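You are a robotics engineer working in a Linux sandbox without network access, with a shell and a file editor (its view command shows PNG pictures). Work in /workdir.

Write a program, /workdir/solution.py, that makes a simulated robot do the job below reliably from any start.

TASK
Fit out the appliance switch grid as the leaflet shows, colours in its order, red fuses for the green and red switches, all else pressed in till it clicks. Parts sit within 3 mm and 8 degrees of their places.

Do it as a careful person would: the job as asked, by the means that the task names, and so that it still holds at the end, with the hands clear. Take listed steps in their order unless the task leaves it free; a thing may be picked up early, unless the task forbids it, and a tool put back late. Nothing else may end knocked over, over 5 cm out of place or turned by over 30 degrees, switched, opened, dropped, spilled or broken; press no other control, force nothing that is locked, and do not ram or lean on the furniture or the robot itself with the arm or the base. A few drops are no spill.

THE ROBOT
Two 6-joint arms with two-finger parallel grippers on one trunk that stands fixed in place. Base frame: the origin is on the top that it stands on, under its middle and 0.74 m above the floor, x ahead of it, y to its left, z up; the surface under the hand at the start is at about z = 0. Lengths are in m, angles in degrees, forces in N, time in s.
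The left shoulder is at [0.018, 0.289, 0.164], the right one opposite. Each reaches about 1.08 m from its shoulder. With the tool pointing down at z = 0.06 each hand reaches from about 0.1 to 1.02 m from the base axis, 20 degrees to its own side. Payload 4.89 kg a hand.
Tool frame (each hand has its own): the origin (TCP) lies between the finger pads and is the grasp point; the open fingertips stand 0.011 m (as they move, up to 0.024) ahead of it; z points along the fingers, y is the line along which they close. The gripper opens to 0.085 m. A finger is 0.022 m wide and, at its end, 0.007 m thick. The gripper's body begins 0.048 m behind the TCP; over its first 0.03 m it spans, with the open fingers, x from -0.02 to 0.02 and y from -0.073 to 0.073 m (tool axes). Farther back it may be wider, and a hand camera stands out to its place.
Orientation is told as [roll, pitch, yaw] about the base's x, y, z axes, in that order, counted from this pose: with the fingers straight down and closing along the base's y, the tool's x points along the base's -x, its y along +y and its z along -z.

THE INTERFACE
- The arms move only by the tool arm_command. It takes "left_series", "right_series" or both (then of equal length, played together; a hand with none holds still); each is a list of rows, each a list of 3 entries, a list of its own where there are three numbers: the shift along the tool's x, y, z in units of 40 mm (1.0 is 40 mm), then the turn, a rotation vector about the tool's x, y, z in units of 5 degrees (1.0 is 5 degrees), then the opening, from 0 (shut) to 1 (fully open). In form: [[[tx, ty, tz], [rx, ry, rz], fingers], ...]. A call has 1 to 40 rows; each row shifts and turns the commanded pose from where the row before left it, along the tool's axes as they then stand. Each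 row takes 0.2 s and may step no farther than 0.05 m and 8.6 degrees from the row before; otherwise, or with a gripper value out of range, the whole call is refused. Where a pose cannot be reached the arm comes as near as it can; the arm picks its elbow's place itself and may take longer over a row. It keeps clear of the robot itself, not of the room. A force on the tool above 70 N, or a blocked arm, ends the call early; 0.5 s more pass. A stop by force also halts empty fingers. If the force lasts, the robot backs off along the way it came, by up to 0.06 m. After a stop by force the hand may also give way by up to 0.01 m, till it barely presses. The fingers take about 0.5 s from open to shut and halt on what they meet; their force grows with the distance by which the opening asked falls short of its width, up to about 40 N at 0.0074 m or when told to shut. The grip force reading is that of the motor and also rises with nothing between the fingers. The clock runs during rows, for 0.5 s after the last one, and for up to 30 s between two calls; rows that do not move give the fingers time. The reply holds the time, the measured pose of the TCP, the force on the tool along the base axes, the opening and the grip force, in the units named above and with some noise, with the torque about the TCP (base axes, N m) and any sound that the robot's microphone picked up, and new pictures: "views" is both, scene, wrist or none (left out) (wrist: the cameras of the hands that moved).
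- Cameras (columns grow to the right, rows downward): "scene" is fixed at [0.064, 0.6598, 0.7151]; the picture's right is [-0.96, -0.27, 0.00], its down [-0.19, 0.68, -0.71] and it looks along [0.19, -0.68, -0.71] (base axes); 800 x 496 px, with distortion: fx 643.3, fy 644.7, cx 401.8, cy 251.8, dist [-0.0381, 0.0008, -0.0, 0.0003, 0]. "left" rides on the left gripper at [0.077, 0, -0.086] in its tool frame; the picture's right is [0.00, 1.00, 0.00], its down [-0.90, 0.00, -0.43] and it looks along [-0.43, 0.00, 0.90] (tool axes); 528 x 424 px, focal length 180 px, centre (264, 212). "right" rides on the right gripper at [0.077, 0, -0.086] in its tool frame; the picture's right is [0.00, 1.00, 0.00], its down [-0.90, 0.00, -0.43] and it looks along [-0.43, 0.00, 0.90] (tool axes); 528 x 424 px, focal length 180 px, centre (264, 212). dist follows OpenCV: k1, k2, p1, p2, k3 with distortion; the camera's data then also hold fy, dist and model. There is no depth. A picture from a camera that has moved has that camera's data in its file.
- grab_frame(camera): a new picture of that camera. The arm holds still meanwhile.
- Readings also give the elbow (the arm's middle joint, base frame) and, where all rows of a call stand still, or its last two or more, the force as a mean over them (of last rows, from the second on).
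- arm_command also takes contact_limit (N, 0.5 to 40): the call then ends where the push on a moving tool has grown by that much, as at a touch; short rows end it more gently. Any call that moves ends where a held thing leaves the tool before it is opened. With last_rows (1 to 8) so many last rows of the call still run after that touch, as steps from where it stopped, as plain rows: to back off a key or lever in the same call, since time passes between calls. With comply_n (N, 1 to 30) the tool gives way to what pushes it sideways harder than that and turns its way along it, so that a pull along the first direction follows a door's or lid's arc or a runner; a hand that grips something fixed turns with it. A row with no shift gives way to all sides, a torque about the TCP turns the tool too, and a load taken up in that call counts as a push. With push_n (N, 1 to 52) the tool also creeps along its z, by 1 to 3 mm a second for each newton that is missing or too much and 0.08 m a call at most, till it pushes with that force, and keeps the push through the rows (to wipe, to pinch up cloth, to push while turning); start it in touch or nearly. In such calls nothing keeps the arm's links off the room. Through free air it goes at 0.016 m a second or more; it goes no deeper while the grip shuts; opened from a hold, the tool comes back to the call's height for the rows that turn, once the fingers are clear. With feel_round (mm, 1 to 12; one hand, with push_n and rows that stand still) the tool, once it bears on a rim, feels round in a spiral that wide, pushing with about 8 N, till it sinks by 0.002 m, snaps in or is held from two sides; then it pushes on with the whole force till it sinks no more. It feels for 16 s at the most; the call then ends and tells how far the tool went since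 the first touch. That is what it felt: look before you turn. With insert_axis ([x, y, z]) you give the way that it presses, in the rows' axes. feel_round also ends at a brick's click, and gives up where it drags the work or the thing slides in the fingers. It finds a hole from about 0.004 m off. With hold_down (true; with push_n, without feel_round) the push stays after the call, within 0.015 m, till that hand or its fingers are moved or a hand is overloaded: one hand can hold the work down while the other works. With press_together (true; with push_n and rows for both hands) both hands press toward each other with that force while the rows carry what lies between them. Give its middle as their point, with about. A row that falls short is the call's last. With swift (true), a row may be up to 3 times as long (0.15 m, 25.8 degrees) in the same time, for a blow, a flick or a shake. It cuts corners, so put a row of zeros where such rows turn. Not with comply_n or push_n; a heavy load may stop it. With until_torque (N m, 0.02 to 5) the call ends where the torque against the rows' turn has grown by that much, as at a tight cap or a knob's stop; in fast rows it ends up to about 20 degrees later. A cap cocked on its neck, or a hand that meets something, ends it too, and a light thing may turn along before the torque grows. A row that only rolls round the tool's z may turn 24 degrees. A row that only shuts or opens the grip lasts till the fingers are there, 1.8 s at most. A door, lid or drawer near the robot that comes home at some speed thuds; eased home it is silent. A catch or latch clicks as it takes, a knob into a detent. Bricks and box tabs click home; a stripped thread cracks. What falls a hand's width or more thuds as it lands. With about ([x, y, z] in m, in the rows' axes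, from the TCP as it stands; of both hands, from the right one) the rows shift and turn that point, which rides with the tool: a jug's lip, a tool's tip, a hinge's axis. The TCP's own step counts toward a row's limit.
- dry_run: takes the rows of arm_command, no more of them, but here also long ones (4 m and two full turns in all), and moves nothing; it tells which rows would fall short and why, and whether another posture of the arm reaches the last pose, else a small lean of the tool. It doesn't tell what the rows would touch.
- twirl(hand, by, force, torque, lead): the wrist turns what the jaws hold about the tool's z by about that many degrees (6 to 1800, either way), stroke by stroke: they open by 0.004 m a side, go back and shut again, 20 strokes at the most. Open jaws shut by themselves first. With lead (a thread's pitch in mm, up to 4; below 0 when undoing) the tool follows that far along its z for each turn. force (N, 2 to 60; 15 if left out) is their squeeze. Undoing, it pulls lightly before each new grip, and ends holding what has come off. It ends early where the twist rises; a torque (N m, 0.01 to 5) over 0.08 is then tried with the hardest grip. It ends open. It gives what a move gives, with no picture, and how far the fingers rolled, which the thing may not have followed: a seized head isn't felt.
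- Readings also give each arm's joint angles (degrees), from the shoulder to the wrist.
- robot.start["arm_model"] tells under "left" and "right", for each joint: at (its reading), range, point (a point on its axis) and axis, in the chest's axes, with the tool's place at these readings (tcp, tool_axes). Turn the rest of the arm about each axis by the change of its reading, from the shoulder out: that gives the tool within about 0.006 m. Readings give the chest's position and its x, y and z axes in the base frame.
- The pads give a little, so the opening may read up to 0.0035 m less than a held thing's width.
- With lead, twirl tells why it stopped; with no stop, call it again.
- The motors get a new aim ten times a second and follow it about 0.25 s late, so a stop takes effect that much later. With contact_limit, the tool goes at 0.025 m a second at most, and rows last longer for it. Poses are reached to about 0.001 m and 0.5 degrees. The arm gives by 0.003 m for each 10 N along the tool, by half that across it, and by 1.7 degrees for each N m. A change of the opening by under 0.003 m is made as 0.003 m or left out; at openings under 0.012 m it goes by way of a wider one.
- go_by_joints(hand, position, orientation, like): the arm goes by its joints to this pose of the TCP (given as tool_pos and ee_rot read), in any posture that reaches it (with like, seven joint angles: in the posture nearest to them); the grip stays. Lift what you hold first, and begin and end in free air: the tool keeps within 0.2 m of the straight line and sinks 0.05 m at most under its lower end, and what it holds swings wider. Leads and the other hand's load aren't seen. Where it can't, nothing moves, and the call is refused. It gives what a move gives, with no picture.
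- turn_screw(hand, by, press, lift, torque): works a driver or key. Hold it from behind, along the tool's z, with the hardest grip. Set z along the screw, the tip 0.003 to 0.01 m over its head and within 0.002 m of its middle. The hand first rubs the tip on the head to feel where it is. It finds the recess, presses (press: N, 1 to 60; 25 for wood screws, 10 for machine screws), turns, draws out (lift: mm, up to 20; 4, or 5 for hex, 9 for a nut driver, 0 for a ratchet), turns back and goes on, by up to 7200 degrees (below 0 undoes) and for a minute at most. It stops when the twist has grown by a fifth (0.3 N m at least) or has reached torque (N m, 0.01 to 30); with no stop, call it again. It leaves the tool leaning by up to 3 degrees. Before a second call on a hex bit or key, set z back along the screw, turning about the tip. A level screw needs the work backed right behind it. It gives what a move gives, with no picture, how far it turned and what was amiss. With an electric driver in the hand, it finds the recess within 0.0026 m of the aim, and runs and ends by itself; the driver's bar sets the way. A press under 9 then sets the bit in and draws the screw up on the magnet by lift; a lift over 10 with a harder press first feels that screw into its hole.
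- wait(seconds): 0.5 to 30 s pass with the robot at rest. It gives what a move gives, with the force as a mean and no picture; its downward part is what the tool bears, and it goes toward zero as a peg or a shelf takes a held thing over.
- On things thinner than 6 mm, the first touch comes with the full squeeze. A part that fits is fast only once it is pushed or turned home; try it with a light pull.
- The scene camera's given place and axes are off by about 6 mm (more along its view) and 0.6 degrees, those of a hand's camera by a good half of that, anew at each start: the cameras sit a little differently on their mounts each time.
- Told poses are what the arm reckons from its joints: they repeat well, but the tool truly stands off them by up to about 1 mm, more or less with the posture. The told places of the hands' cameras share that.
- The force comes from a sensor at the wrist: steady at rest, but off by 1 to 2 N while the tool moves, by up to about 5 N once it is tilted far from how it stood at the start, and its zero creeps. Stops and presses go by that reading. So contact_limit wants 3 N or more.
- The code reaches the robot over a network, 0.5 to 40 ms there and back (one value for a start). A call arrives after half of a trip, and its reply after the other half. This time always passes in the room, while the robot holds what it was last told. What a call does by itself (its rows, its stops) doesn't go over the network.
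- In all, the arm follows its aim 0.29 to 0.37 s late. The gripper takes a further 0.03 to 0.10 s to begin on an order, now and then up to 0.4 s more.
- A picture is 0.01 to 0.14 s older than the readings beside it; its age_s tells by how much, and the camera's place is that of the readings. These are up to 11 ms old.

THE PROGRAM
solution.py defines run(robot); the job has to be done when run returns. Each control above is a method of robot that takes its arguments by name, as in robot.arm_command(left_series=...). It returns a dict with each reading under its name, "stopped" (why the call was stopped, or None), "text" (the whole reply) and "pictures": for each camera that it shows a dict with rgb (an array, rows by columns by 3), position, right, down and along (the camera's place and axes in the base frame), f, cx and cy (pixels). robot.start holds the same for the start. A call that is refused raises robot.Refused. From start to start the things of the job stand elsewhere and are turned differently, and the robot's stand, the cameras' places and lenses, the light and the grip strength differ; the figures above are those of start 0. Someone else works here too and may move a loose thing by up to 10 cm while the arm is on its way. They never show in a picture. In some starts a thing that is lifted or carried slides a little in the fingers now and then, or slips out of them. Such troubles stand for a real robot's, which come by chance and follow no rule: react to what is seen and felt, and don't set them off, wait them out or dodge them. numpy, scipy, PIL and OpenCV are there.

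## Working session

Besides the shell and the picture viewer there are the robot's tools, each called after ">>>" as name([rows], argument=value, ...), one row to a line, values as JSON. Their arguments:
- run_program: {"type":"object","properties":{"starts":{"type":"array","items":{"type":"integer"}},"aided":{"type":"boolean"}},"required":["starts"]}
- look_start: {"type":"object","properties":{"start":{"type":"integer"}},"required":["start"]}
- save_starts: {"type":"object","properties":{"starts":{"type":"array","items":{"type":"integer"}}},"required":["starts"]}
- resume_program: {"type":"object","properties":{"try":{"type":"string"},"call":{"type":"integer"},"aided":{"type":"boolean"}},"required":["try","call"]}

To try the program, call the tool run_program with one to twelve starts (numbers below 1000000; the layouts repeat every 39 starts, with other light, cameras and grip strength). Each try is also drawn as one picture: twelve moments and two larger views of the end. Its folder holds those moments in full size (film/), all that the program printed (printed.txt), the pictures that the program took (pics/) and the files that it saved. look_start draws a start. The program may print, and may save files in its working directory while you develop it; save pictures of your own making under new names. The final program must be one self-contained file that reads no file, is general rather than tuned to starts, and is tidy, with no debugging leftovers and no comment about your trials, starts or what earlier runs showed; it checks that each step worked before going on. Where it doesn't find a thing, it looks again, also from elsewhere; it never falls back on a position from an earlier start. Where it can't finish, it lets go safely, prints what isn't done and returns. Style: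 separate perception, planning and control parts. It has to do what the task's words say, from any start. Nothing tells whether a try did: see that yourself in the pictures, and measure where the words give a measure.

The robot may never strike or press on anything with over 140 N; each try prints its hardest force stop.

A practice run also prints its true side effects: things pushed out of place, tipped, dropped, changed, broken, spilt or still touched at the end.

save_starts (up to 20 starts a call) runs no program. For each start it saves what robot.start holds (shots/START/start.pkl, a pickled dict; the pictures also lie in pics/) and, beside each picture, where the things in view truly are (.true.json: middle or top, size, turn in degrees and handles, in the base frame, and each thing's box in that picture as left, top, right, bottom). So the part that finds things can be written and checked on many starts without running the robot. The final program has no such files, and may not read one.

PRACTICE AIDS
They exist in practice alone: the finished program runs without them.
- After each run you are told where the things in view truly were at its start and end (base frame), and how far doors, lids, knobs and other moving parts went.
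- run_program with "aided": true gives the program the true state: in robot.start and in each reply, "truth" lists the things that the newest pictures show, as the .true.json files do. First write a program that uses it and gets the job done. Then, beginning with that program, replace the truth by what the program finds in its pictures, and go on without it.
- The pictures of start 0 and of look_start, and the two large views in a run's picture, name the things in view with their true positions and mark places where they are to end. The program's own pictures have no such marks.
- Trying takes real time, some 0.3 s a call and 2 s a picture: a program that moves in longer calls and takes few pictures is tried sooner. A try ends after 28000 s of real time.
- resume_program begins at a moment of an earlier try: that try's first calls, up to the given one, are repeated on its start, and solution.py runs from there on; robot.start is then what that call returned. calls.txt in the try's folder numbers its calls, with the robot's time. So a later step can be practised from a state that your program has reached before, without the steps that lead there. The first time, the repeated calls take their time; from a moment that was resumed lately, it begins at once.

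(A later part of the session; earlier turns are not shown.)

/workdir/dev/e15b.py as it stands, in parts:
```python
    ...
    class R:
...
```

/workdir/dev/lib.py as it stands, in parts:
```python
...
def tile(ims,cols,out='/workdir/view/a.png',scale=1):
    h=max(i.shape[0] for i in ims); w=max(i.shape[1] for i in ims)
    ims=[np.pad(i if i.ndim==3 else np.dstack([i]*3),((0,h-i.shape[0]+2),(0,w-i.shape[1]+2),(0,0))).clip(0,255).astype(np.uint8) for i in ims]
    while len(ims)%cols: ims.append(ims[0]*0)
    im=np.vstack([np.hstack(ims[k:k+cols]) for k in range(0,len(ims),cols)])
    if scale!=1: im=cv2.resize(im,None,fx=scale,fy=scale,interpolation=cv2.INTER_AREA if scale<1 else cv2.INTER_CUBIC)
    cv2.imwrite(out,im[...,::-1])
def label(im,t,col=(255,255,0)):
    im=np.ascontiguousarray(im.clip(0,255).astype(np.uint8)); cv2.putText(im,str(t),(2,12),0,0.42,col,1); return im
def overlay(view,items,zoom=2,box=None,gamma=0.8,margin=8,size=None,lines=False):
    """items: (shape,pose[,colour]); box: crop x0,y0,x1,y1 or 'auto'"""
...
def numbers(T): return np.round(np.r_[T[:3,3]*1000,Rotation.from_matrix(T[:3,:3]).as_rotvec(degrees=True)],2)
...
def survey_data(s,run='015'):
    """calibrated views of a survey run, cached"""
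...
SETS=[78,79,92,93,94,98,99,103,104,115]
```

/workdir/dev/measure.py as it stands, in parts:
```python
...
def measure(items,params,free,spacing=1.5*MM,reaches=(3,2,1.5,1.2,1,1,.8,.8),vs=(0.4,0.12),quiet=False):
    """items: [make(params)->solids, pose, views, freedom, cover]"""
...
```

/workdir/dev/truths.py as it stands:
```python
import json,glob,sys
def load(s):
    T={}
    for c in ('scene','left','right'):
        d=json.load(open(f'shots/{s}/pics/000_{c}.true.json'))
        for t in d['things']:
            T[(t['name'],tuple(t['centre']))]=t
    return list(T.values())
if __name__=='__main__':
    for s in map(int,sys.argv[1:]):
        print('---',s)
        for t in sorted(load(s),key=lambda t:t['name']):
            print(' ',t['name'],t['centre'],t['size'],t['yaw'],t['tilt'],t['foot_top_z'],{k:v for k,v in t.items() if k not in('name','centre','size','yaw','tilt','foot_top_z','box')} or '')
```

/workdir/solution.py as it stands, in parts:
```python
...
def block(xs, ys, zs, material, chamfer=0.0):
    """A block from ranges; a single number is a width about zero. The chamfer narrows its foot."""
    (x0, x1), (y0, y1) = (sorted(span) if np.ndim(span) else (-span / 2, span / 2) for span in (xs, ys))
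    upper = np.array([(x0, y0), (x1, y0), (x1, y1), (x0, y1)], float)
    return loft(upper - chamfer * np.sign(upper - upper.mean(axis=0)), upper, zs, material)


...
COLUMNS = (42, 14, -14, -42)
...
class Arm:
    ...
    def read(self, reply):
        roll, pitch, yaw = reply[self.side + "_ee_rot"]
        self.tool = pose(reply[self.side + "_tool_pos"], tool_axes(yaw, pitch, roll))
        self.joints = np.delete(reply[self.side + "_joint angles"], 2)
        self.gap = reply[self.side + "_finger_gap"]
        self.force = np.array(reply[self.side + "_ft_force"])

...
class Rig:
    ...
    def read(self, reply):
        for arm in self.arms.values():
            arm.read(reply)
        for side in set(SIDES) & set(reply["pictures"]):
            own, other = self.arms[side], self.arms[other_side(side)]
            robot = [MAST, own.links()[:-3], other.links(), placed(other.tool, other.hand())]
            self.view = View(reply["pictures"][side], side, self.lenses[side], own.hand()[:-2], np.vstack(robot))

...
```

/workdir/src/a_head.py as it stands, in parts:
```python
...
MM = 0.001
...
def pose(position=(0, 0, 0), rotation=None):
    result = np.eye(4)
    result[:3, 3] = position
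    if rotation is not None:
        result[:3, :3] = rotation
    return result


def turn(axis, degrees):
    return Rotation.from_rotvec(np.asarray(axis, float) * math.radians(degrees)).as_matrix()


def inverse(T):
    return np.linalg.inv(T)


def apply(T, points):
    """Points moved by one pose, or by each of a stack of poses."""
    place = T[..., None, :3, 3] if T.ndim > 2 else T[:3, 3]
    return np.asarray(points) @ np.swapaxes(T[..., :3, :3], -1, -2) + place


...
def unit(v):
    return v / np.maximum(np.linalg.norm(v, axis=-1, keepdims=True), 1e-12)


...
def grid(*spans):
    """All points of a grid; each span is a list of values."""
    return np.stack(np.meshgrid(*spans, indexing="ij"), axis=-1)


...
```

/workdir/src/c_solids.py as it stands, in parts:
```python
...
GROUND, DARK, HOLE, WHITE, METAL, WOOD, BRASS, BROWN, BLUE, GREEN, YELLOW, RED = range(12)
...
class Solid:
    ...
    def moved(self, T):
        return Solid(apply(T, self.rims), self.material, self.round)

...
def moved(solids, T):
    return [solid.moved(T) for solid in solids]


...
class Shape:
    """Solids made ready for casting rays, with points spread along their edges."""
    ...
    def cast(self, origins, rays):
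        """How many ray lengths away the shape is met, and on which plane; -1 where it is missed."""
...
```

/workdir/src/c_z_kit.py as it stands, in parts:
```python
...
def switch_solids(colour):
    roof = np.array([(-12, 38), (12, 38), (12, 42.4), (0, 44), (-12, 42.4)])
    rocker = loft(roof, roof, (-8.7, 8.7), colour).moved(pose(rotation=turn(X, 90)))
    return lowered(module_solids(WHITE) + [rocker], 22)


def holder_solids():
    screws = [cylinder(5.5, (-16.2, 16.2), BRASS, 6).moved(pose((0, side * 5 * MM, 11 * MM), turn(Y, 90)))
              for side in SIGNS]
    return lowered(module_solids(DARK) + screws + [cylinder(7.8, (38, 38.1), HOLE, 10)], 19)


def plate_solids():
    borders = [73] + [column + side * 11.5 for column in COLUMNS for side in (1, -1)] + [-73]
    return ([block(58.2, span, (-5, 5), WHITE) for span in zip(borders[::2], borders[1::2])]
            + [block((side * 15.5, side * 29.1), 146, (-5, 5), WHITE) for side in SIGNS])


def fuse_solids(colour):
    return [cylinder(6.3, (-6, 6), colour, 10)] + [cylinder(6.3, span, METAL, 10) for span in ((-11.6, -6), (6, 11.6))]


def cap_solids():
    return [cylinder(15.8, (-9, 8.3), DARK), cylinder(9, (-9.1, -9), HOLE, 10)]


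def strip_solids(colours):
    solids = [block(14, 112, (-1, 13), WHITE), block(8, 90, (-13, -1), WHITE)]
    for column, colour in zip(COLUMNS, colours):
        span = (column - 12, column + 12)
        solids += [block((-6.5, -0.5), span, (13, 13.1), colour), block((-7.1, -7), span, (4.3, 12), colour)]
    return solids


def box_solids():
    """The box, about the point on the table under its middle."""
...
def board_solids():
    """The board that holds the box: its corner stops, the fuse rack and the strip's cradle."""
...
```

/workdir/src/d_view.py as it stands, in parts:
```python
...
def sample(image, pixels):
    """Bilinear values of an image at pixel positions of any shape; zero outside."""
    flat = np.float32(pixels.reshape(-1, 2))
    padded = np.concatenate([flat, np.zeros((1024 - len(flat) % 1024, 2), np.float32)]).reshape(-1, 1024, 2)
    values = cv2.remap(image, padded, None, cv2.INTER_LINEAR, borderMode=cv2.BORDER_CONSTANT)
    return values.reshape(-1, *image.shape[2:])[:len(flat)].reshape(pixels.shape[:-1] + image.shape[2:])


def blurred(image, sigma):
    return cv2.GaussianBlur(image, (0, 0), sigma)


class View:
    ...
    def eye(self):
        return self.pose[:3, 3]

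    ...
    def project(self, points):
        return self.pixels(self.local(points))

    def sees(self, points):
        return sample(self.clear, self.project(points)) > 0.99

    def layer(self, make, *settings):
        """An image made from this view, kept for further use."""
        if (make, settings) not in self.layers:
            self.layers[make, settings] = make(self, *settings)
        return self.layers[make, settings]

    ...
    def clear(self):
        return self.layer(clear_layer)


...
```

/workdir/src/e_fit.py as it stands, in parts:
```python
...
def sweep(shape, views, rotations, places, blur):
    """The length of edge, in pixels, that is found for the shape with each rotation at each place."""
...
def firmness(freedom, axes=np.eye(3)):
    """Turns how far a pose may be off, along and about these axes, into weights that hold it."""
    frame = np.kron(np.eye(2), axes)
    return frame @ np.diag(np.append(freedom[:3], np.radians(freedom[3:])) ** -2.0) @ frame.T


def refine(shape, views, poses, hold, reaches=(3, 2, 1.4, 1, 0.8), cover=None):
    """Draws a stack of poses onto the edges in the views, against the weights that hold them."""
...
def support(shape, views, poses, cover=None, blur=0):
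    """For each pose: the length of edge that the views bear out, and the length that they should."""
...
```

View /workdir/start0/pics/000_scene.png

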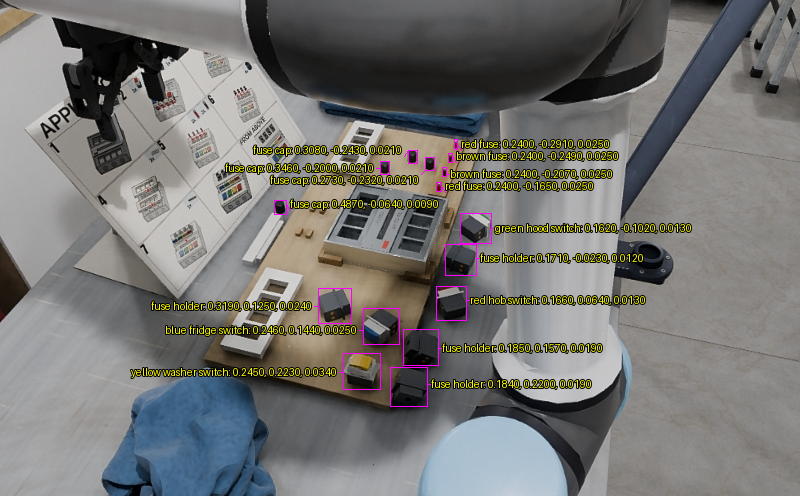

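```bash
cd /workdir && cat > dev/t5.py <<'E'
from lib import *
V,B,L=survey_data(78)
print(len(V),numbers(B),numbers(L))
ims=[label((v.rgb*v.lens.gains)[:300],i) for i,v in enumerate(V)][10:]
tile(ims[8:20],3)
E
cd dev && python t5.py; cd .. ; python dev/truths.py 0
```

```text
42 [290.46 -40.34   0.01   0.04  -0.02   0.05] [534.95 -47.65   0.     0.     0.    -4.28]
--- 0
  blue fridge switch [0.246, 0.144, 0.025] [0.026, 0.04, 0.044] -113.0 87 [0.011, 0.039] 
  brown fuse [0.24, -0.207, 0.025] [0.006, 0.006, 0.025] -90.0 0 [0.012, 0.037] 
  brown fuse [0.24, -0.249, 0.025] [0.006, 0.006, 0.025] -90.0 0 [0.012, 0.037] 
  fuse cap [0.487, -0.064, 0.009] [0.016, 0.016, 0.018] 98.0 0 [0.0, 0.018] 
  fuse cap [0.346, -0.2, 0.021] [0.016, 0.016, 0.018] 76.0 0 [0.012, 0.03] 
  fuse cap [0.308, -0.243, 0.021] [0.016, 0.016, 0.018] -108.0 0 [0.012, 0.03] 
  fuse cap [0.273, -0.232, 0.021] [0.016, 0.016, 0.018] 159.0 0 [0.012, 0.03] 
  fuse holder [0.319, 0.125, 0.024] [0.026, 0.04, 0.038] 38.0 87 [0.011, 0.038] 
  fuse holder [0.171, -0.023, 0.012] [0.026, 0.04, 0.038] 171.0 87 [-0.001, 0.026] 
  fuse holder [0.185, 0.157, 0.019] [0.026, 0.04, 0.038] -180.0 64 [-0.003, 0.04] 
  fuse holder [0.184, 0.22, 0.019] [0.026, 0.04, 0.038] -170.0 91 [0.0, 0.038] 
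  green hood switch [0.162, -0.102, 0.013] [0.026, 0.04, 0.044] 59.0 87 [-0.001, 0.027] 
  red fuse [0.24, -0.165, 0.025] [0.006, 0.006, 0.025] -90.0 0 [0.012, 0.037] 
  red fuse [0.24, -0.291, 0.025] [0.006, 0.006, 0.025] -90.0 0 [0.012, 0.037] 
  red hob switch [0.166, 0.064, 0.013] [0.026, 0.04, 0.044] 124.0 87 [-0.001, 0.027] 
  yellow washer switch [0.245, 0.223, 0.034] [0.026, 0.04, 0.044] -90.0 0 [0.012, 0.056] 
```

View /workdir/view/a.png

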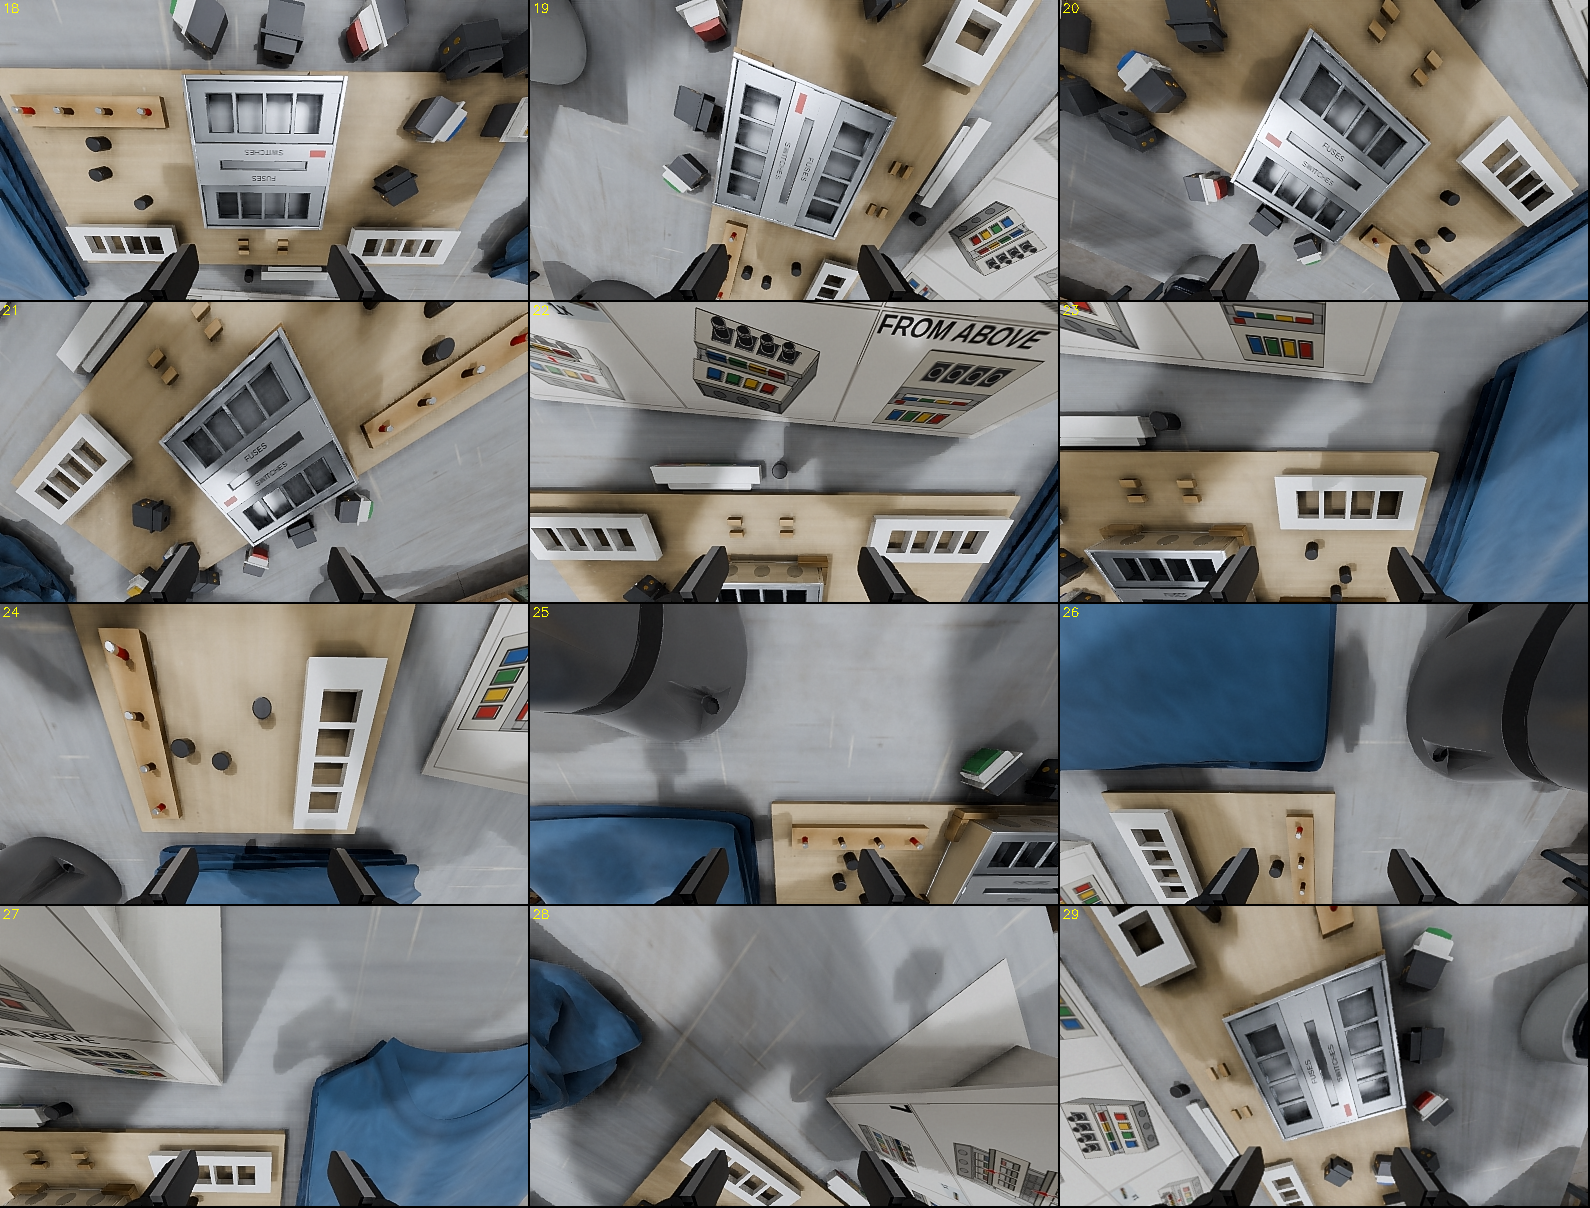

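```bash
cd /workdir && python - <<'E'
import sys; sys.path.insert(0,'dev')
import truths,collections
C=collections.defaultdict(list)
for s in range(39):
    for t in truths.load(s):
        n=t['name']; n='switch' if 'switch' in n else n
        C[n].append(t['tilt'])
for n,v in C.items(): print(n,sorted(collections.Counter(v).items()))
for s in range(39):
    print(s,[(t['centre'],t['yaw'],t['tilt']) for t in truths.load(s) if 'strip' in t['name']],end='; ')
E
```

```text
Traceback (most recent call last):
  File "<stdin>", line 7, in <module>
KeyError: 'tilt'
```

```bash
cd /workdir && python - <<'E'
import sys; sys.path.insert(0,'dev')
import truths,collections
C=collections.defaultdict(list)
for s in range(39):
    for t in truths.load(s):
        n=t['name']; n='switch' if 'switch' in n else n
        C[n].append(t.get('tilt',-1))
for n,v in C.items(): print(n,sorted(collections.Counter(v).items()))
for s in range(39):
    print(s,[(t['centre'],t.get('yaw'),t.get('tilt')) for t in truths.load(s) if 'strip' in t['name']],end='; ')
E
```

```text
brown fuse [(0, 57)]
red fuse [(0, 55)]
switch [(0, 32), (57, 1), (58, 1), (59, 1), (62, 1), (66, 2), (67, 1), (68, 1), (76, 2), (83, 8), (86, 1), (87, 106), (95, 1), (103, 1), (106, 1), (107, 1), (114, 1)]
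fuse holder [(0, 22), (55, 1), (58, 1), (60, 1), (64, 1), (67, 2), (68, 3), (70, 2), (82, 1), (83, 5), (85, 1), (86, 1), (87, 94), (90, 1), (91, 2), (92, 1), (95, 1), (96, 1), (104, 1), (105, 2), (107, 1), (111, 1), (112, 2), (113, 1), (115, 1), (117, 1)]
fuse cap [(0, 135), (88, 9), (90, 4), (180, 4)]
cover plate [(0, 32)]
name strip [(0, 2), (90, 10)]
blue work t-shirt [(-1, 2)]
folded blue t-shirt [(0, 1)]
0 []; 1 [([0.477, 0.142, 0.007], -87.0, 90)]; 2 []; 3 []; 4 []; 5 []; 6 []; 7 []; 8 [([0.39, 0.116, 0.019], 2.0, 90)]; 9 []; 10 [([0.482, -0.028, 0.007], -84.0, 90)]; 11 []; 12 []; 13 []; 14 []; 15 []; 16 []; 17 []; 18 []; 19 []; 20 []; 21 []; 22 []; 23 []; 24 []; 25 [([0.37, 0.06, 0.025], -90.0, 0)]; 26 [([0.484, 0.0, 0.007], -96.0, 90)]; 27 [([0.42, -0.04, 0.025], -90.0, 0)]; 28 [([0.432, 0.068, 0.019], 149.0, 90)]; 29 []; 30 []; 31 [([0.443, -0.048, 0.019], -171.0, 90)]; 32 []; 33 []; 34 [([0.128, 0.283, 0.007], 85.0, 90)]; 35 []; 36 [([0.383, 0.125, 0.019], 135.0, 90)]; 37 [([0.456, -0.059, 0.019], 77.0, 90)]; 38 [([0.452, -0.003, 0.019], 99.0, 90)]; 
```

```bash
cd /workdir && cat > dev/gt.py <<'E'
# poses of the parts from the true centres and tilts, by a local edge search
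from lib import *
def best_views(V,p,n=6):
    q=[(np.linalg.norm(v.eye-p),i) for i,v in enumerate(V) if v.sees(p+grid([-.02,.02],[-.02,.02],[0.0]).reshape(-1,3)).all() and unit(v.eye-p)[2]>0.55]
    return [V[i] for _,i in sorted(q)[:n]]
out={}
for s in SETS:
    if s==99: continue
    V,B,L=survey_data(s); cover=Shape(moved(box_solids()[:1]+board_solids()[:1],B)); R=[]
    T=truths.load(s%39)
    cols={'blue':BLUE,'green':GREEN,'yellow':YELLOW,'red':RED,'brown':BROWN}
    for t in T:
        n=t['name']; c=np.array(t['centre'])
        if 'switch' in n: so=switch_solids(cols[n.split()[0]])
        elif n=='fuse holder': so=holder_solids()
        elif n=='fuse cap': so=cap_solids()
        elif n.endswith(' fuse'): so=fuse_solids(cols[n.split()[0]])
        elif n=='cover plate': so=plate_solids()
        elif n=='name strip': so=strip_solids([BLUE,GREEN,YELLOW,RED])
        else: continue
        sh=Shape(so); W=best_views(V,c)
        rots=[turn(Z,t['yaw']+90+y)@turn(Y,t['tilt'])@turn(Z,k) for y in range(0,360,15) for k in ((0,) if t['tilt'] in (0,180) else (0,90,180,270) if 'strip' in n else range(0,180,15) if 'switch' in n or 'holder' in n else (0,))]
        sc=sweep(sh,W,rots,c[None],1.0)[:,0]
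        P=np.array([pose(c,rots[i]) for i in np.argsort(-sc)[:10]])
        P=refine(sh,W,P,firmness(np.array([2*MM]*3+[10.]*3)),cover=cover); f,d=support(sh,W,P,cover); i=(f/(d+1)).argmax()
        R.append((n,so,P[i],f[i]/(d[i]+1)))
    print(s,' '.join(f'{r[0][:1]}{r[0].split()[-1][:3]}:{r[3]:.2f}' for r in R))
    out[s]=[(r[0],r[2],r[3]) for r in R]
pickle.dump(out,open('/workdir/dev/gt.pkl','wb'))
E
time python dev/gt.py
```

```text
78 bfus:0.39 rfus:0.39 bfus:0.39 rfus:0.37 bswi:0.62 fhol:0.60 fcap:0.65 gswi:0.59 fhol:0.55 fcap:0.76 yswi:0.65 fhol:0.55 fcap:0.77 rswi:0.62 fhol:0.56 fcap:0.72Traceback (most recent call last):
  File "/workdir/dev/gt.py", line 14, in <module>
    if 'switch' in n: so=switch_solids(cols[n.split()[0]])
                                       ~~~~^^^^^^^^^^^^^^
KeyError: 'switch'

real	0m40.302s
user	0m38.284s
sys	0m1.887s
```

```bash
cd /workdir && python - <<'E'
import sys; sys.path.insert(0,'dev')
import truths,collections
print(collections.Counter(t['name'] for s in range(39) for t in truths.load(s)))
print([t for s in range(39) for t in truths.load(s) if t['name'].startswith('switch')][:2])
E
sed -i "s/if 'switch' in n: so/if n.endswith('switch'): so/" dev/gt.py; time python dev/gt.py
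```

```text
Counter({'fuse cap': 152, 'fuse holder': 151, 'brown fuse': 57, 'red fuse': 55, 'blue fridge switch': 39, 'green hood switch': 39, 'red hob switch': 38, 'yellow washer switch': 37, 'cover plate': 32, 'name strip': 12, 'switch grid leaflet': 9, 'blue work t-shirt': 2, 'folded blue t-shirt': 1})
[{'name': 'switch grid leaflet', 'centre': [0.616, 0.014, 0.133], 'size': [0.42, 0.193, 0.265], 'yaw': -93.0, 'tilt': 0, 'foot_top_z': [0.0, 0.265], 'box': [220, 150, 528, 323]}, {'name': 'switch grid leaflet', 'centre': [0.619, 0.081, 0.133], 'size': [0.42, 0.193, 0.265], 'yaw': -92.0, 'tilt': 0, 'foot_top_z': [0.0, 0.265], 'box': [319, 159, 528, 356]}]
78 bfus:0.39 rfus:0.39 bfus:0.39 rfus:0.37 bswi:0.62 fhol:0.60 fcap:0.65 gswi:0.59 fhol:0.55 fcap:0.76 yswi:0.65 fhol:0.55 fcap:0.77 rswi:0.62 fhol:0.56 fcap:0.72
79 bswi:0.57 fhol:0.57 fcap:0.62 gswi:0.61 fhol:0.49 fcap:0.69 yswi:0.65 fhol:0.61 fcap:0.68 rswi:0.58 fhol:0.53 fcap:0.76 cpla:0.85 cpla:0.84 nstr:0.62
92 bfus:0.51 rfus:0.44 bswi:0.61 fhol:0.54 fcap:0.67 gswi:0.58 fhol:0.59 fcap:0.60 yswi:0.58 fhol:0.52 fcap:0.69 rswi:0.58 fhol:0.49 fcap:0.71 cpla:0.82 cpla:0.83
93 bfus:0.45 rfus:0.44 bfus:0.43 rfus:0.42 bswi:0.53 fhol:0.52 fcap:0.68 gswi:0.54 fhol:0.54 fcap:0.74 yswi:0.62 fhol:0.53 fcap:0.76 rswi:0.58 fhol:0.54 fcap:0.65
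94 bfus:0.38 rfus:0.40 bfus:0.36 rfus:0.40 bswi:0.57 fhol:0.53 fcap:0.60 gswi:0.51 fhol:0.52 fcap:0.55 yswi:0.58 fhol:0.62 fcap:0.61 rswi:0.53 fhol:0.59 cpla:0.77
98 bfus:0.41 rfus:0.41 bfus:0.39 rfus:0.43 bswi:0.51 fhol:0.44 fcap:0.63 gswi:0.54 fhol:0.54 yswi:0.55 fhol:0.51 fcap:0.74 rswi:0.58 fhol:0.44 fcap:0.67 cpla:0.77
103 bfus:0.47 rfus:0.48 bfus:0.44 rfus:0.47 bswi:0.57 fhol:0.56 fcap:0.66 gswi:0.62 fcap:0.75 yswi:0.61 fcap:0.75 rswi:0.56 fhol:0.51 fcap:0.74 cpla:0.82 nstr:0.66
104 bswi:0.53 fhol:0.54 fcap:0.65 gswi:0.58 fhol:0.51 fcap:0.57 yswi:0.60 fhol:0.50 fcap:0.72 rswi:0.59 fhol:0.65 fcap:0.76 cpla:0.79 cpla:0.76 nstr:0.64
115 bswi:0.63 fhol:0.47 fcap:0.67 gswi:0.49 fhol:0.57 fcap:0.59 yswi:0.61 fhol:0.55 fcap:0.72 rswi:0.61 fhol:0.65 fcap:0.68 cpla:0.78 cpla:0.81 nstr:0.52
real	3m0.537s
user	2m53.138s
sys	0m6.518s
```

```bash
cd /workdir && cat > dev/stat.py <<'E'
from lib import *
G=pickle.load(open('/workdir/dev/gt.pkl','rb'))
cols={'blue':BLUE,'green':GREEN,'yellow':YELLOW,'red':RED,'brown':BROWN}
def solids(n):
    if n.endswith('switch'): return switch_solids(cols[n.split()[0]])
    if n.endswith(' fuse'): return fuse_solids(cols[n.split()[0]])
    return {'fuse holder':holder_solids(),'fuse cap':cap_solids(),'cover plate':plate_solids(),'name strip':strip_solids([BLUE,GREEN,YELLOW,RED])}[n]
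S={}
for s,R in G.items():
    V,B,L=survey_data(s); so=moved(box_solids()[:2]+board_solids()[:2],B)
    for n,T,q in R: so+=moved(solids(n),T)
    sh=Shape(so,50*MM)
    for v in V[10::2]:
        ys,xs=np.mgrid[0:240:2,0:528:2]; rays=np.dstack([(xs-v.centre[0])/v.focal,(ys-v.centre[1])/v.focal,np.ones(xs.shape)]).reshape(-1,3)@v.pose[:3,:3].T
        pl=np.concatenate([sh.cast(v.eye[None],rays[k:k+4000])[1] for k in range(0,len(rays),4000)]); m=sh.materials[pl].reshape(xs.shape)
        g=v.eye+rays*(-v.eye[2]/np.minimum(rays[:,2],-1e-3))[:,None]; tab=((g[:,0]>0.05)&(g[:,0]<L[0,3]-0.02)&(abs(g[:,1]-B[1,3])<0.28)).reshape(xs.shape)
        m[(m==GROUND)&~tab]=-1
        m[(m==METAL)&(pl.reshape(xs.shape)<12)]=20
        ok=(ndimage.minimum_filter(m,2)==ndimage.maximum_filter(m,2))&(v.clear[ys,xs]>0)
        c=v.layer(colour_layer)[ys,xs]
        for k in np.unique(m):
            if k>=0: S.setdefault(k,[]).append((s,c[ok&(m==k)]))
pickle.dump(S,open('/workdir/dev/stat.pkl','wb'))
names='GROUND DARK HOLE WHITE METAL WOOD BRASS BROWN BLUE GREEN YELLOW RED'.split()
for k in sorted(S):
    c=np.vstack([x for _,x in S[k]]); l=np.log(c+8)
    if not len(c): continue
    p=lambda a:np.round(np.percentile(a,[2,10,50,90,98]),2)
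    print(names[k] if k<12 else 'box',len(c),'val',np.round(p(c.mean(1))),'r-g',p(l[:,0]-l[:,1]),'b-g',p(l[:,2]-l[:,1]))
for s in G: print(s,[int(np.median(np.vstack([x for t,x in S[k] if t==s]).mean(1))) for k in (GROUND,DARK,WOOD,WHITE)],np.round(np.median(np.vstack([x for t,x in S[DARK] if t==s]),axis=0)))
E
mv dev/stat.py dev/stats1.py; time python dev/stats1.py
```

```text
GROUND 758510 val [ 39.  75. 139. 173. 196.] r-g [-0.04 -0.03 -0.01  0.    0.03] b-g [-0.03 -0.    0.02  0.03  0.05]
DARK 101323 val [  8.  20.  50. 107. 136.] r-g [-0.07 -0.05 -0.02  0.08  0.2 ] b-g [-0.32 -0.1   0.04  0.07  0.09]
HOLE 353 val [ 0.  1.  8. 43. 69.] r-g [-0.17 -0.09 -0.02  0.04  0.12] b-g [-0.11 -0.05  0.03  0.11  0.19]
WHITE 97704 val [ 58. 115. 184. 218. 236.] r-g [-0.03 -0.02 -0.01  0.03  0.07] b-g [-0.11 -0.04  0.01  0.02  0.02]
METAL 797 val [ 65.  89. 138. 201. 238.] r-g [-0.02 -0.02  0.04  0.19  0.36] b-g [-0.42 -0.29 -0.04  0.02  0.03]
WOOD 915079 val [ 28.  64. 129. 174. 200.] r-g [-0.01  0.06  0.11  0.17  0.24] b-g [-0.45 -0.32 -0.2  -0.1   0.01]
BRASS 79 val [ 23.  30.  45.  82. 103.] r-g [0.09 0.16 0.25 0.33 0.35] b-g [-1.43 -0.97 -0.64 -0.3  -0.19]
BROWN 275 val [  3.   9.  21.  77. 114.] r-g [0.19 0.23 0.49 0.6  0.76] b-g [-0.91 -0.82 -0.59 -0.32 -0.12]
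BLUE 1855 val [ 24.  35.  80. 130. 173.] r-g [-1.28 -0.98 -0.58 -0.1   0.06] b-g [0.04 0.17 0.44 0.51 0.55]
GREEN 1351 val [ 20.  37. 113. 166. 179.] r-g [-0.76 -0.62 -0.31 -0.15 -0.05] b-g [-0.65 -0.53 -0.26 -0.11 -0.03]
YELLOW 2037 val [ 52.  73. 114. 193. 219.] r-g [0.06 0.12 0.2  0.26 0.29] b-g [-2.69 -2.34 -0.86 -0.31 -0.18]
RED 2839 val [ 18.  28.  71. 137. 156.] r-g [0.23 0.45 0.88 1.26 1.75] b-g [-0.81 -0.62 -0.21 -0.06 -0.01]
box 259270 val [ 33.  61. 133. 207. 236.] r-g [-0.08 -0.05 -0.03 -0.01  0.16] b-g [-0.28  0.02  0.04  0.06  0.08]
78 [141, 46, 145, 170] [46. 47. 49.]
79 [134, 48, 114, 167] [48. 48. 48.]
92 [137, 48, 125, 183] [49. 48. 49.]
93 [120, 46, 114, 147] [45. 46. 48.]
94 [147, 50, 140, 176] [47. 50. 53.]
98 [142, 48, 132, 173] [47. 48. 51.]
103 [137, 61, 117, 192] [59. 61. 64.]
104 [143, 50, 131, 191] [49. 50. 53.]
115 [144, 55, 140, 200] [54. 55. 57.]
real	0m34.465s
user	0m33.229s
sys	0m1.174s
```

```bash
cd /workdir && cat > dev/t6.py <<'E'
from lib import *
G=pickle.load(open('/workdir/dev/gt.pkl','rb'))
def dark(v):
    c=v.layer(colour_layer); l=np.log(c+8); val=l.mean(2)
    e=(np.maximum(val-np.log(70),0)/0.35)**2+(np.maximum(abs(l[...,0]-l[...,1])-0.06,0)/0.06)**2+(np.maximum(abs(l[...,2]-l[...,1]-0.02)-0.08,0)/0.08)**2
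    return np.float32(1/(1+e))
def dens(v):
    e=v.layer(edge_layer,0); return blurred(np.hypot(e[...,0],e[...,1]),1.0)
ims=[]
for s in (78,98,103):
    V,B,L=survey_data(s); V=V[10:]
    P=grid(np.arange(0.56,0.04,-0.002),B[1,3]+np.arange(0.38,-0.38,-0.002),[0.0])[:,:,0]
    q=apply(inverse(B),P.reshape(-1,3)).reshape(P.shape); P[...,2]=0.012*((q[...,0]>-0.09)&(q[...,0]<0.17)&(abs(q[...,1])<0.28))
    for lay,h,k in ((dark,0.012,255),(dens,0.015,600)):
        Q=P+h*Z; num=0; den=0.01
        for v in V:
            r=Q-v.eye; w=v.sees(Q)*(unit(r)[...,2]<-0.6)*(0.2/np.linalg.norm(r,axis=-1))**4
            x=sample(v.layer(lay),v.project(Q))
            if lay is dens: x=np.sqrt(blurred(x,3.5))
            num=num+w*x; den=den+w
        im=np.dstack([k*(num/den)**(1+(lay is dens))]*3).clip(0,255).astype(np.uint8)
        for n,T,_ in G[s]: cv2.circle(im,(int((B[1,3]+0.38-T[1,3])/0.002),int((0.56-T[0,3])/0.002)),1,(255,0,0),-1)
        ims.append(im)
tile(ims,2,scale=1.6)
E
time python dev/t6.py
```

```text
real	0m6.388s
user	0m6.086s
sys	0m0.258s
```

View /workdir/view/a.png

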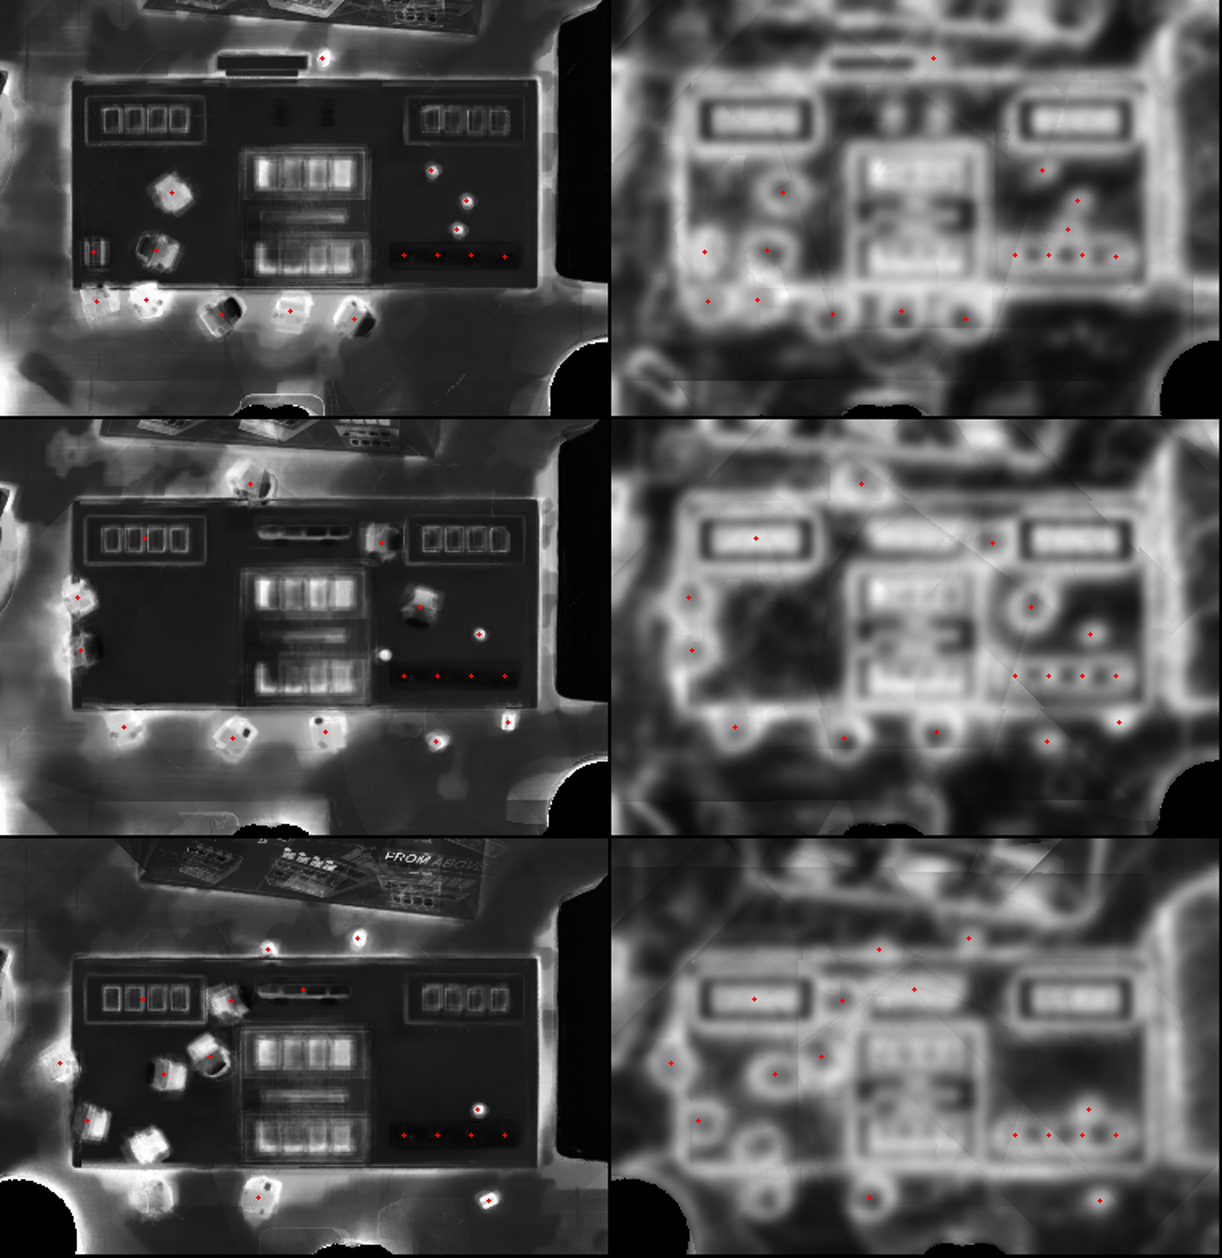

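```bash
cd /workdir && cat > dev/t7.py <<'E'
from lib import *
G=pickle.load(open('/workdir/dev/gt.pkl','rb'))
ims=[]
for s in (79,103,115):
    V,B,L=survey_data(s); T=[r[1] for r in G[s] if r[0]=='name strip'][0]; sh=Shape(strip_solids([BLUE,GREEN,YELLOW,RED]))
    W=sorted([v for v in V if v.sees(apply(T,np.array([(0,.05,0),(0,-.05,0)]))).all()],key=lambda v:np.linalg.norm(v.eye-T[:3,3]))[:3]
    ims+=[overlay(v,[(sh,T)],box='auto',size=520,margin=10) for v in W]
tile(ims,3)
E
python dev/t7.py; ls runs/010_start14/pics | wc -l; ls runs/011_start4/pics | wc -l; ls runs/013_start14/pics | wc -l; ls runs/013_start14 runs/013_start14/film; cat dev/measure.py | head -50
```

```text
32
66
36
runs/013_start14:
calls.txt
film
film.png
pics
printed.txt
solution.py

runs/013_start14/film:
00_0s.png
01_14s.png
02_19s.png
03_27s.png
04_32s.png
05_47s.png
06_53s.png
07_59s.png
08_71s.png
09_80s.png
10_85s.png
11_88s.png
exec(open('/workdir/dev/lib.py').read())
def sample_index(solids,spacing):
    out=[]
    for i,s in enumerate(solids):
        for j,((a,b),_,_) in enumerate(s.edges()):
            n=math.ceil(np.linalg.norm(b-a)/spacing); out+=[(i,j,(k+.5)/n) for k in range(n)]
    return out
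def points_of(solids,index):
    E=[[e[0] for e in s.edges()] for s in solids]
    return np.array([E[i][j][0]*(1-f)+E[i][j][1]*f for i,j,f in index])
def measure(items,params,free,spacing=1.5*MM,reaches=(3,2,1.5,1.2,1,1,.8,.8),vs=(0.4,0.12),quiet=False):
    """items: [make(params)->solids, pose, views, freedom, cover]"""
    from scipy.spatial import cKDTree
    params=dict(params); p0=dict(params); views=list({id(v):v for it in items for v in it[2]}.values()); told0=[v.told.copy() for v in views]; T0=[it[1].copy() for it in items]
    n=len(free)+6*len(items)+6*len(views); vi={id(v):len(free)+6*len(items)+6*k for k,v in enumerate(views)}
    for reach in reaches:
        A=np.zeros((n,n)); b=np.zeros(n); rs=[]
        for k,f in enumerate(free): A[k,k]+=1/9; b[k]-=(params[f]-p0[f])/9
        for k,v in enumerate(views):
            s=slice(vi[id(v)],vi[id(v)]+6); H=firmness(np.array([vs[0]*MM]*3+[vs[1]]*3)); A[s,s]+=H; b[s]-=H@pose_errors(v.told,told0[k])
        for m,it in enumerate(items):
            make,T,VV,fr=it[:4]; cover=it[4] if len(it)>4 else None
            s=slice(len(free)+6*m,len(free)+6*m+6); H=firmness(fr); A[s,s]+=H; b[s]-=H@pose_errors(T,T0[m])
            so=make(params); sh=Shape(so,spacing); idx=sample_index(so,spacing); tree=cKDTree(sh.points)
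            D=np.array([(points_of(make({**params,f:params[f]+.01}),idx)-sh.points)/.01 for f in free]).reshape(len(free),-1,3)
            for v in VV:
                o=Outline(sh,v,T[None],cover)
                if not len(o.points): continue
                P,way,off,w=edge_offsets(o,T[None],reach); ii=tree.query(o.points)[1]
                J=np.zeros((len(P),n)); J[:,:len(free)]=np.einsum('fni,ni->nf',D[:,ii],way@T[:3,:3])
                J[:,s]=np.c_[way,np.cross(P-T[:3,3],way)]; J[:,vi[id(v)]:vi[id(v)]+6]=-np.c_[way,np.cross(P-v.told[:3,3],way)]
                A+=J.T@(J*w[:,None])/3; b+=J.T@(w*off)/3; rs.append((w@off**2,w.sum()))
        x=np.linalg.solve(A,b)
        for k,f in enumerate(free): params[f]+=x[k]
        for m,it in enumerate(items): it[1]=nudged(it[1],x[len(free)+6*m:len(free)+6*m+6])
        for v in views: v.told=nudged(v.told,x[vi[id(v)]:vi[id(v)]+6])
    sd=np.sqrt(np.diag(np.linalg.inv(A))); r=np.sum(rs,axis=0)
    print('rms',round(np.sqrt(r[0]/r[1]),3),' '.join(f'{f}={params[f]:.2f}({sd[k]:.2f})' for k,f in enumerate(free)))
    if not quiet:
        for it in items: print('  ',numbers(it[1]))
        print('  view corr rms',np.round(np.sqrt(np.mean([pose_errors(v.told,t)**2 for v,t in zip(views,told0)],axis=0))*([1000]*3+[57.3]*3),2))
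    return params
```

View /workdir/view/a.png

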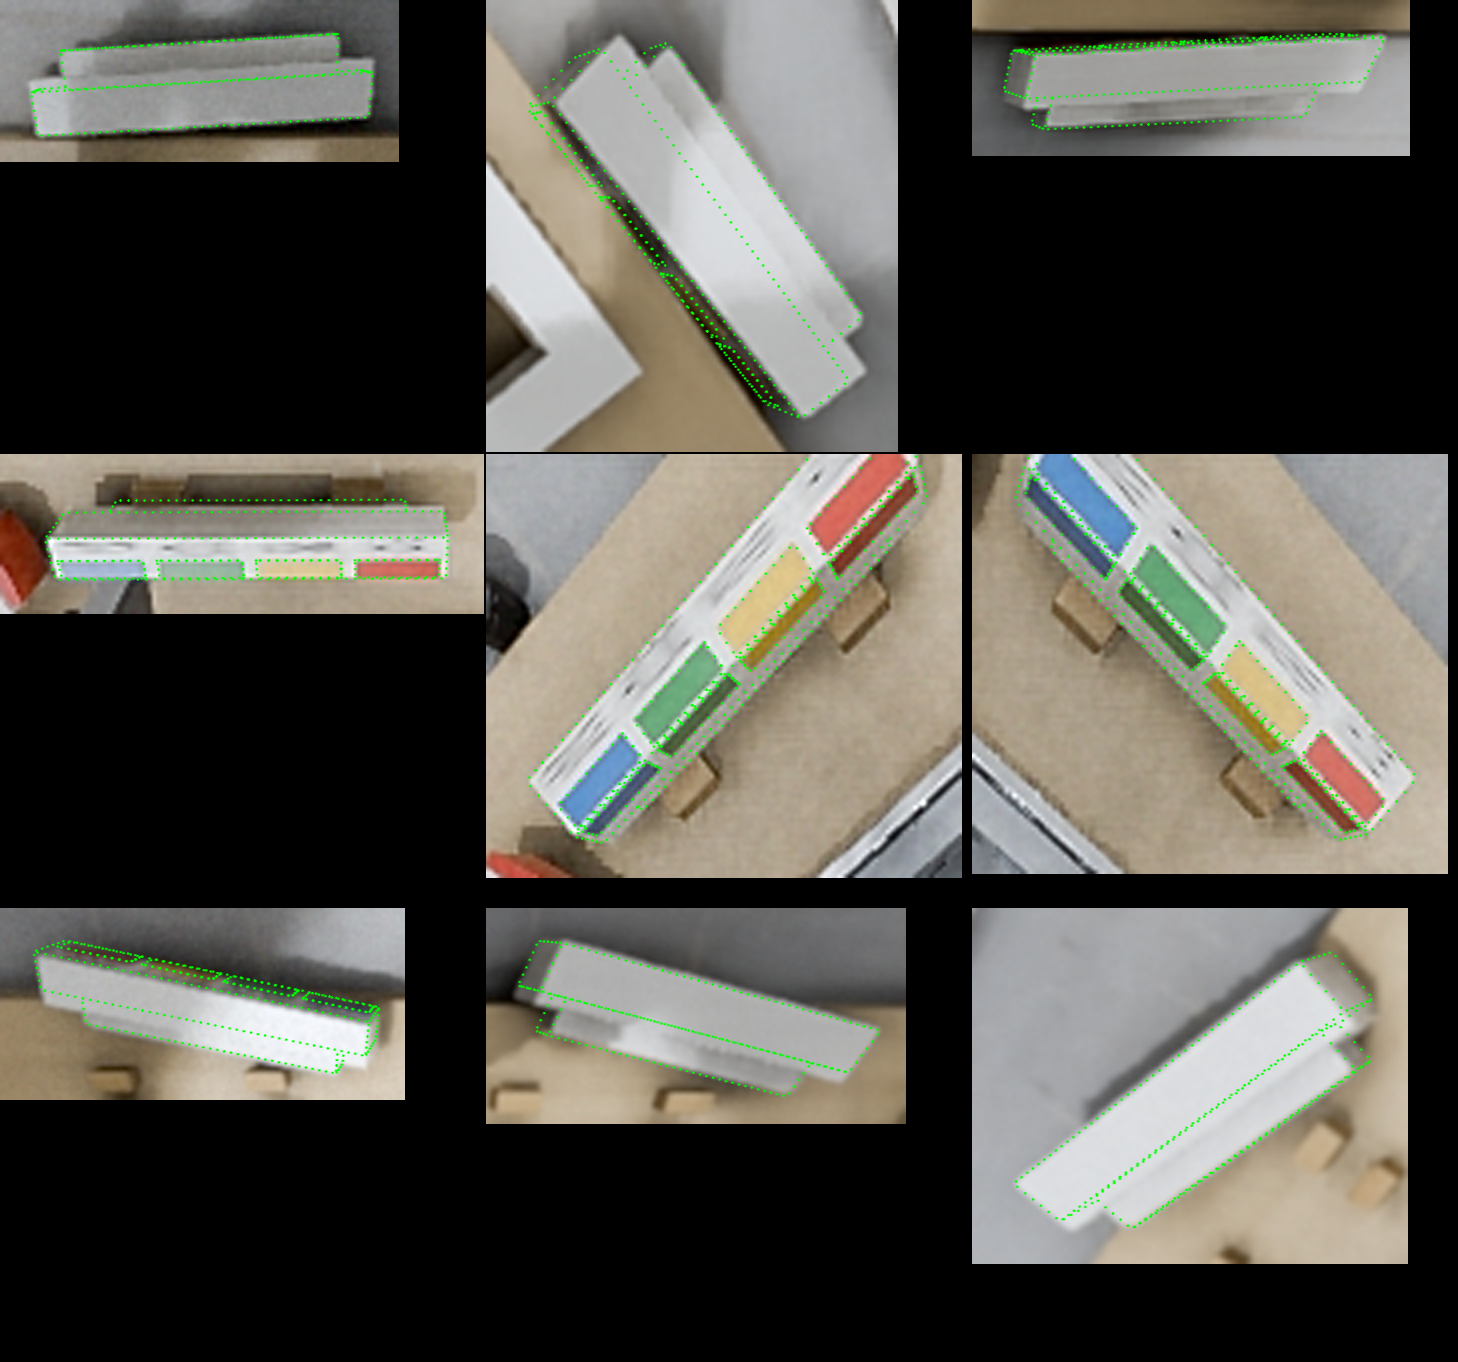

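```bash
cd /workdir && cat > dev/m7.py <<'E'
exec(open('/workdir/dev/measure.py').read())
G=pickle.load(open('/workdir/dev/gt.pkl','rb'))
def make(p):
    so=[block(p['w'],p['l'],(p['z'],13),WHITE),block(p['tw'],p['tl'],(p['b'],p['z']),WHITE)]
    for c,k in zip(COLUMNS,(BLUE,GREEN,YELLOW,RED)):
        sp=(c-p['h'],c+p['h']); so+=[block((p['x0'],p['x1']),sp,(13,13.1),k),block((-p['w']/2-.1,-p['w']/2),sp,(p['z0'],p['z1']),k)]
    return so
items=[]
for s in (79,103,104,115):
    V,B,L=survey_data(s); T=[r[1] for r in G[s] if r[0]=='name strip'][0]
    W=sorted([v for v in V if v.sees(apply(T,np.array([(0,.05,0),(0,-.05,0)]))).all()],key=lambda v:np.linalg.norm(v.eye-T[:3,3]))[:8]
    items.append([make,T,W,np.array([2*MM]*3+[3.]*3),Shape(moved(box_solids()[:1]+board_solids(),B))])
p=dict(w=14,l=112,z=-4,tw=8,tl=90,b=-13,h=12,x0=-6.5,x1=-.5,z0=4.3,z1=12)
p=measure(items,p,list(p),reaches=(1.5,1.2,1,1,.8,.8))
ims=[overlay(v,[(Shape(make(p)),it[1])],box='auto',size=400,margin=6) for it in items for v in it[2][1:3]]
tile(ims,4)
E
python dev/m7.py; grep -n -i "plate" runs/010_start14/solution.py runs/011_start4/solution.py runs/013_start14/solution.py | head
```

```text
rms 0.36 w=14.19(0.10) l=111.69(0.17) z=-4.65(0.08) tw=5.25(0.25) tl=90.61(0.34) b=-12.79(0.08) h=11.84(0.09) x0=-6.09(0.10) x1=-0.52(0.09) z0=5.31(0.25) z1=12.13(0.22)
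   [477.56 142.28   8.51   2.54 -91.92   2.42]
   [370.06  60.11  26.11   0.08  -1.73   0.03]
   [484.33  -0.11   8.38  -4.82 -91.35  -4.91]
   [455.83 -58.88  20.33 121.07 -13.93 119.88]
  view corr rms [0.13 0.08 0.08 0.03 0.05 0.03]
runs/011_start4/solution.py:174:    # plate
runs/011_start4/solution.py:183:    R.grip(0.068); st(R,'open'); r=R.line(shifted(R.T,Z*0.05),views='wrist'); truth(r,'plate')
```

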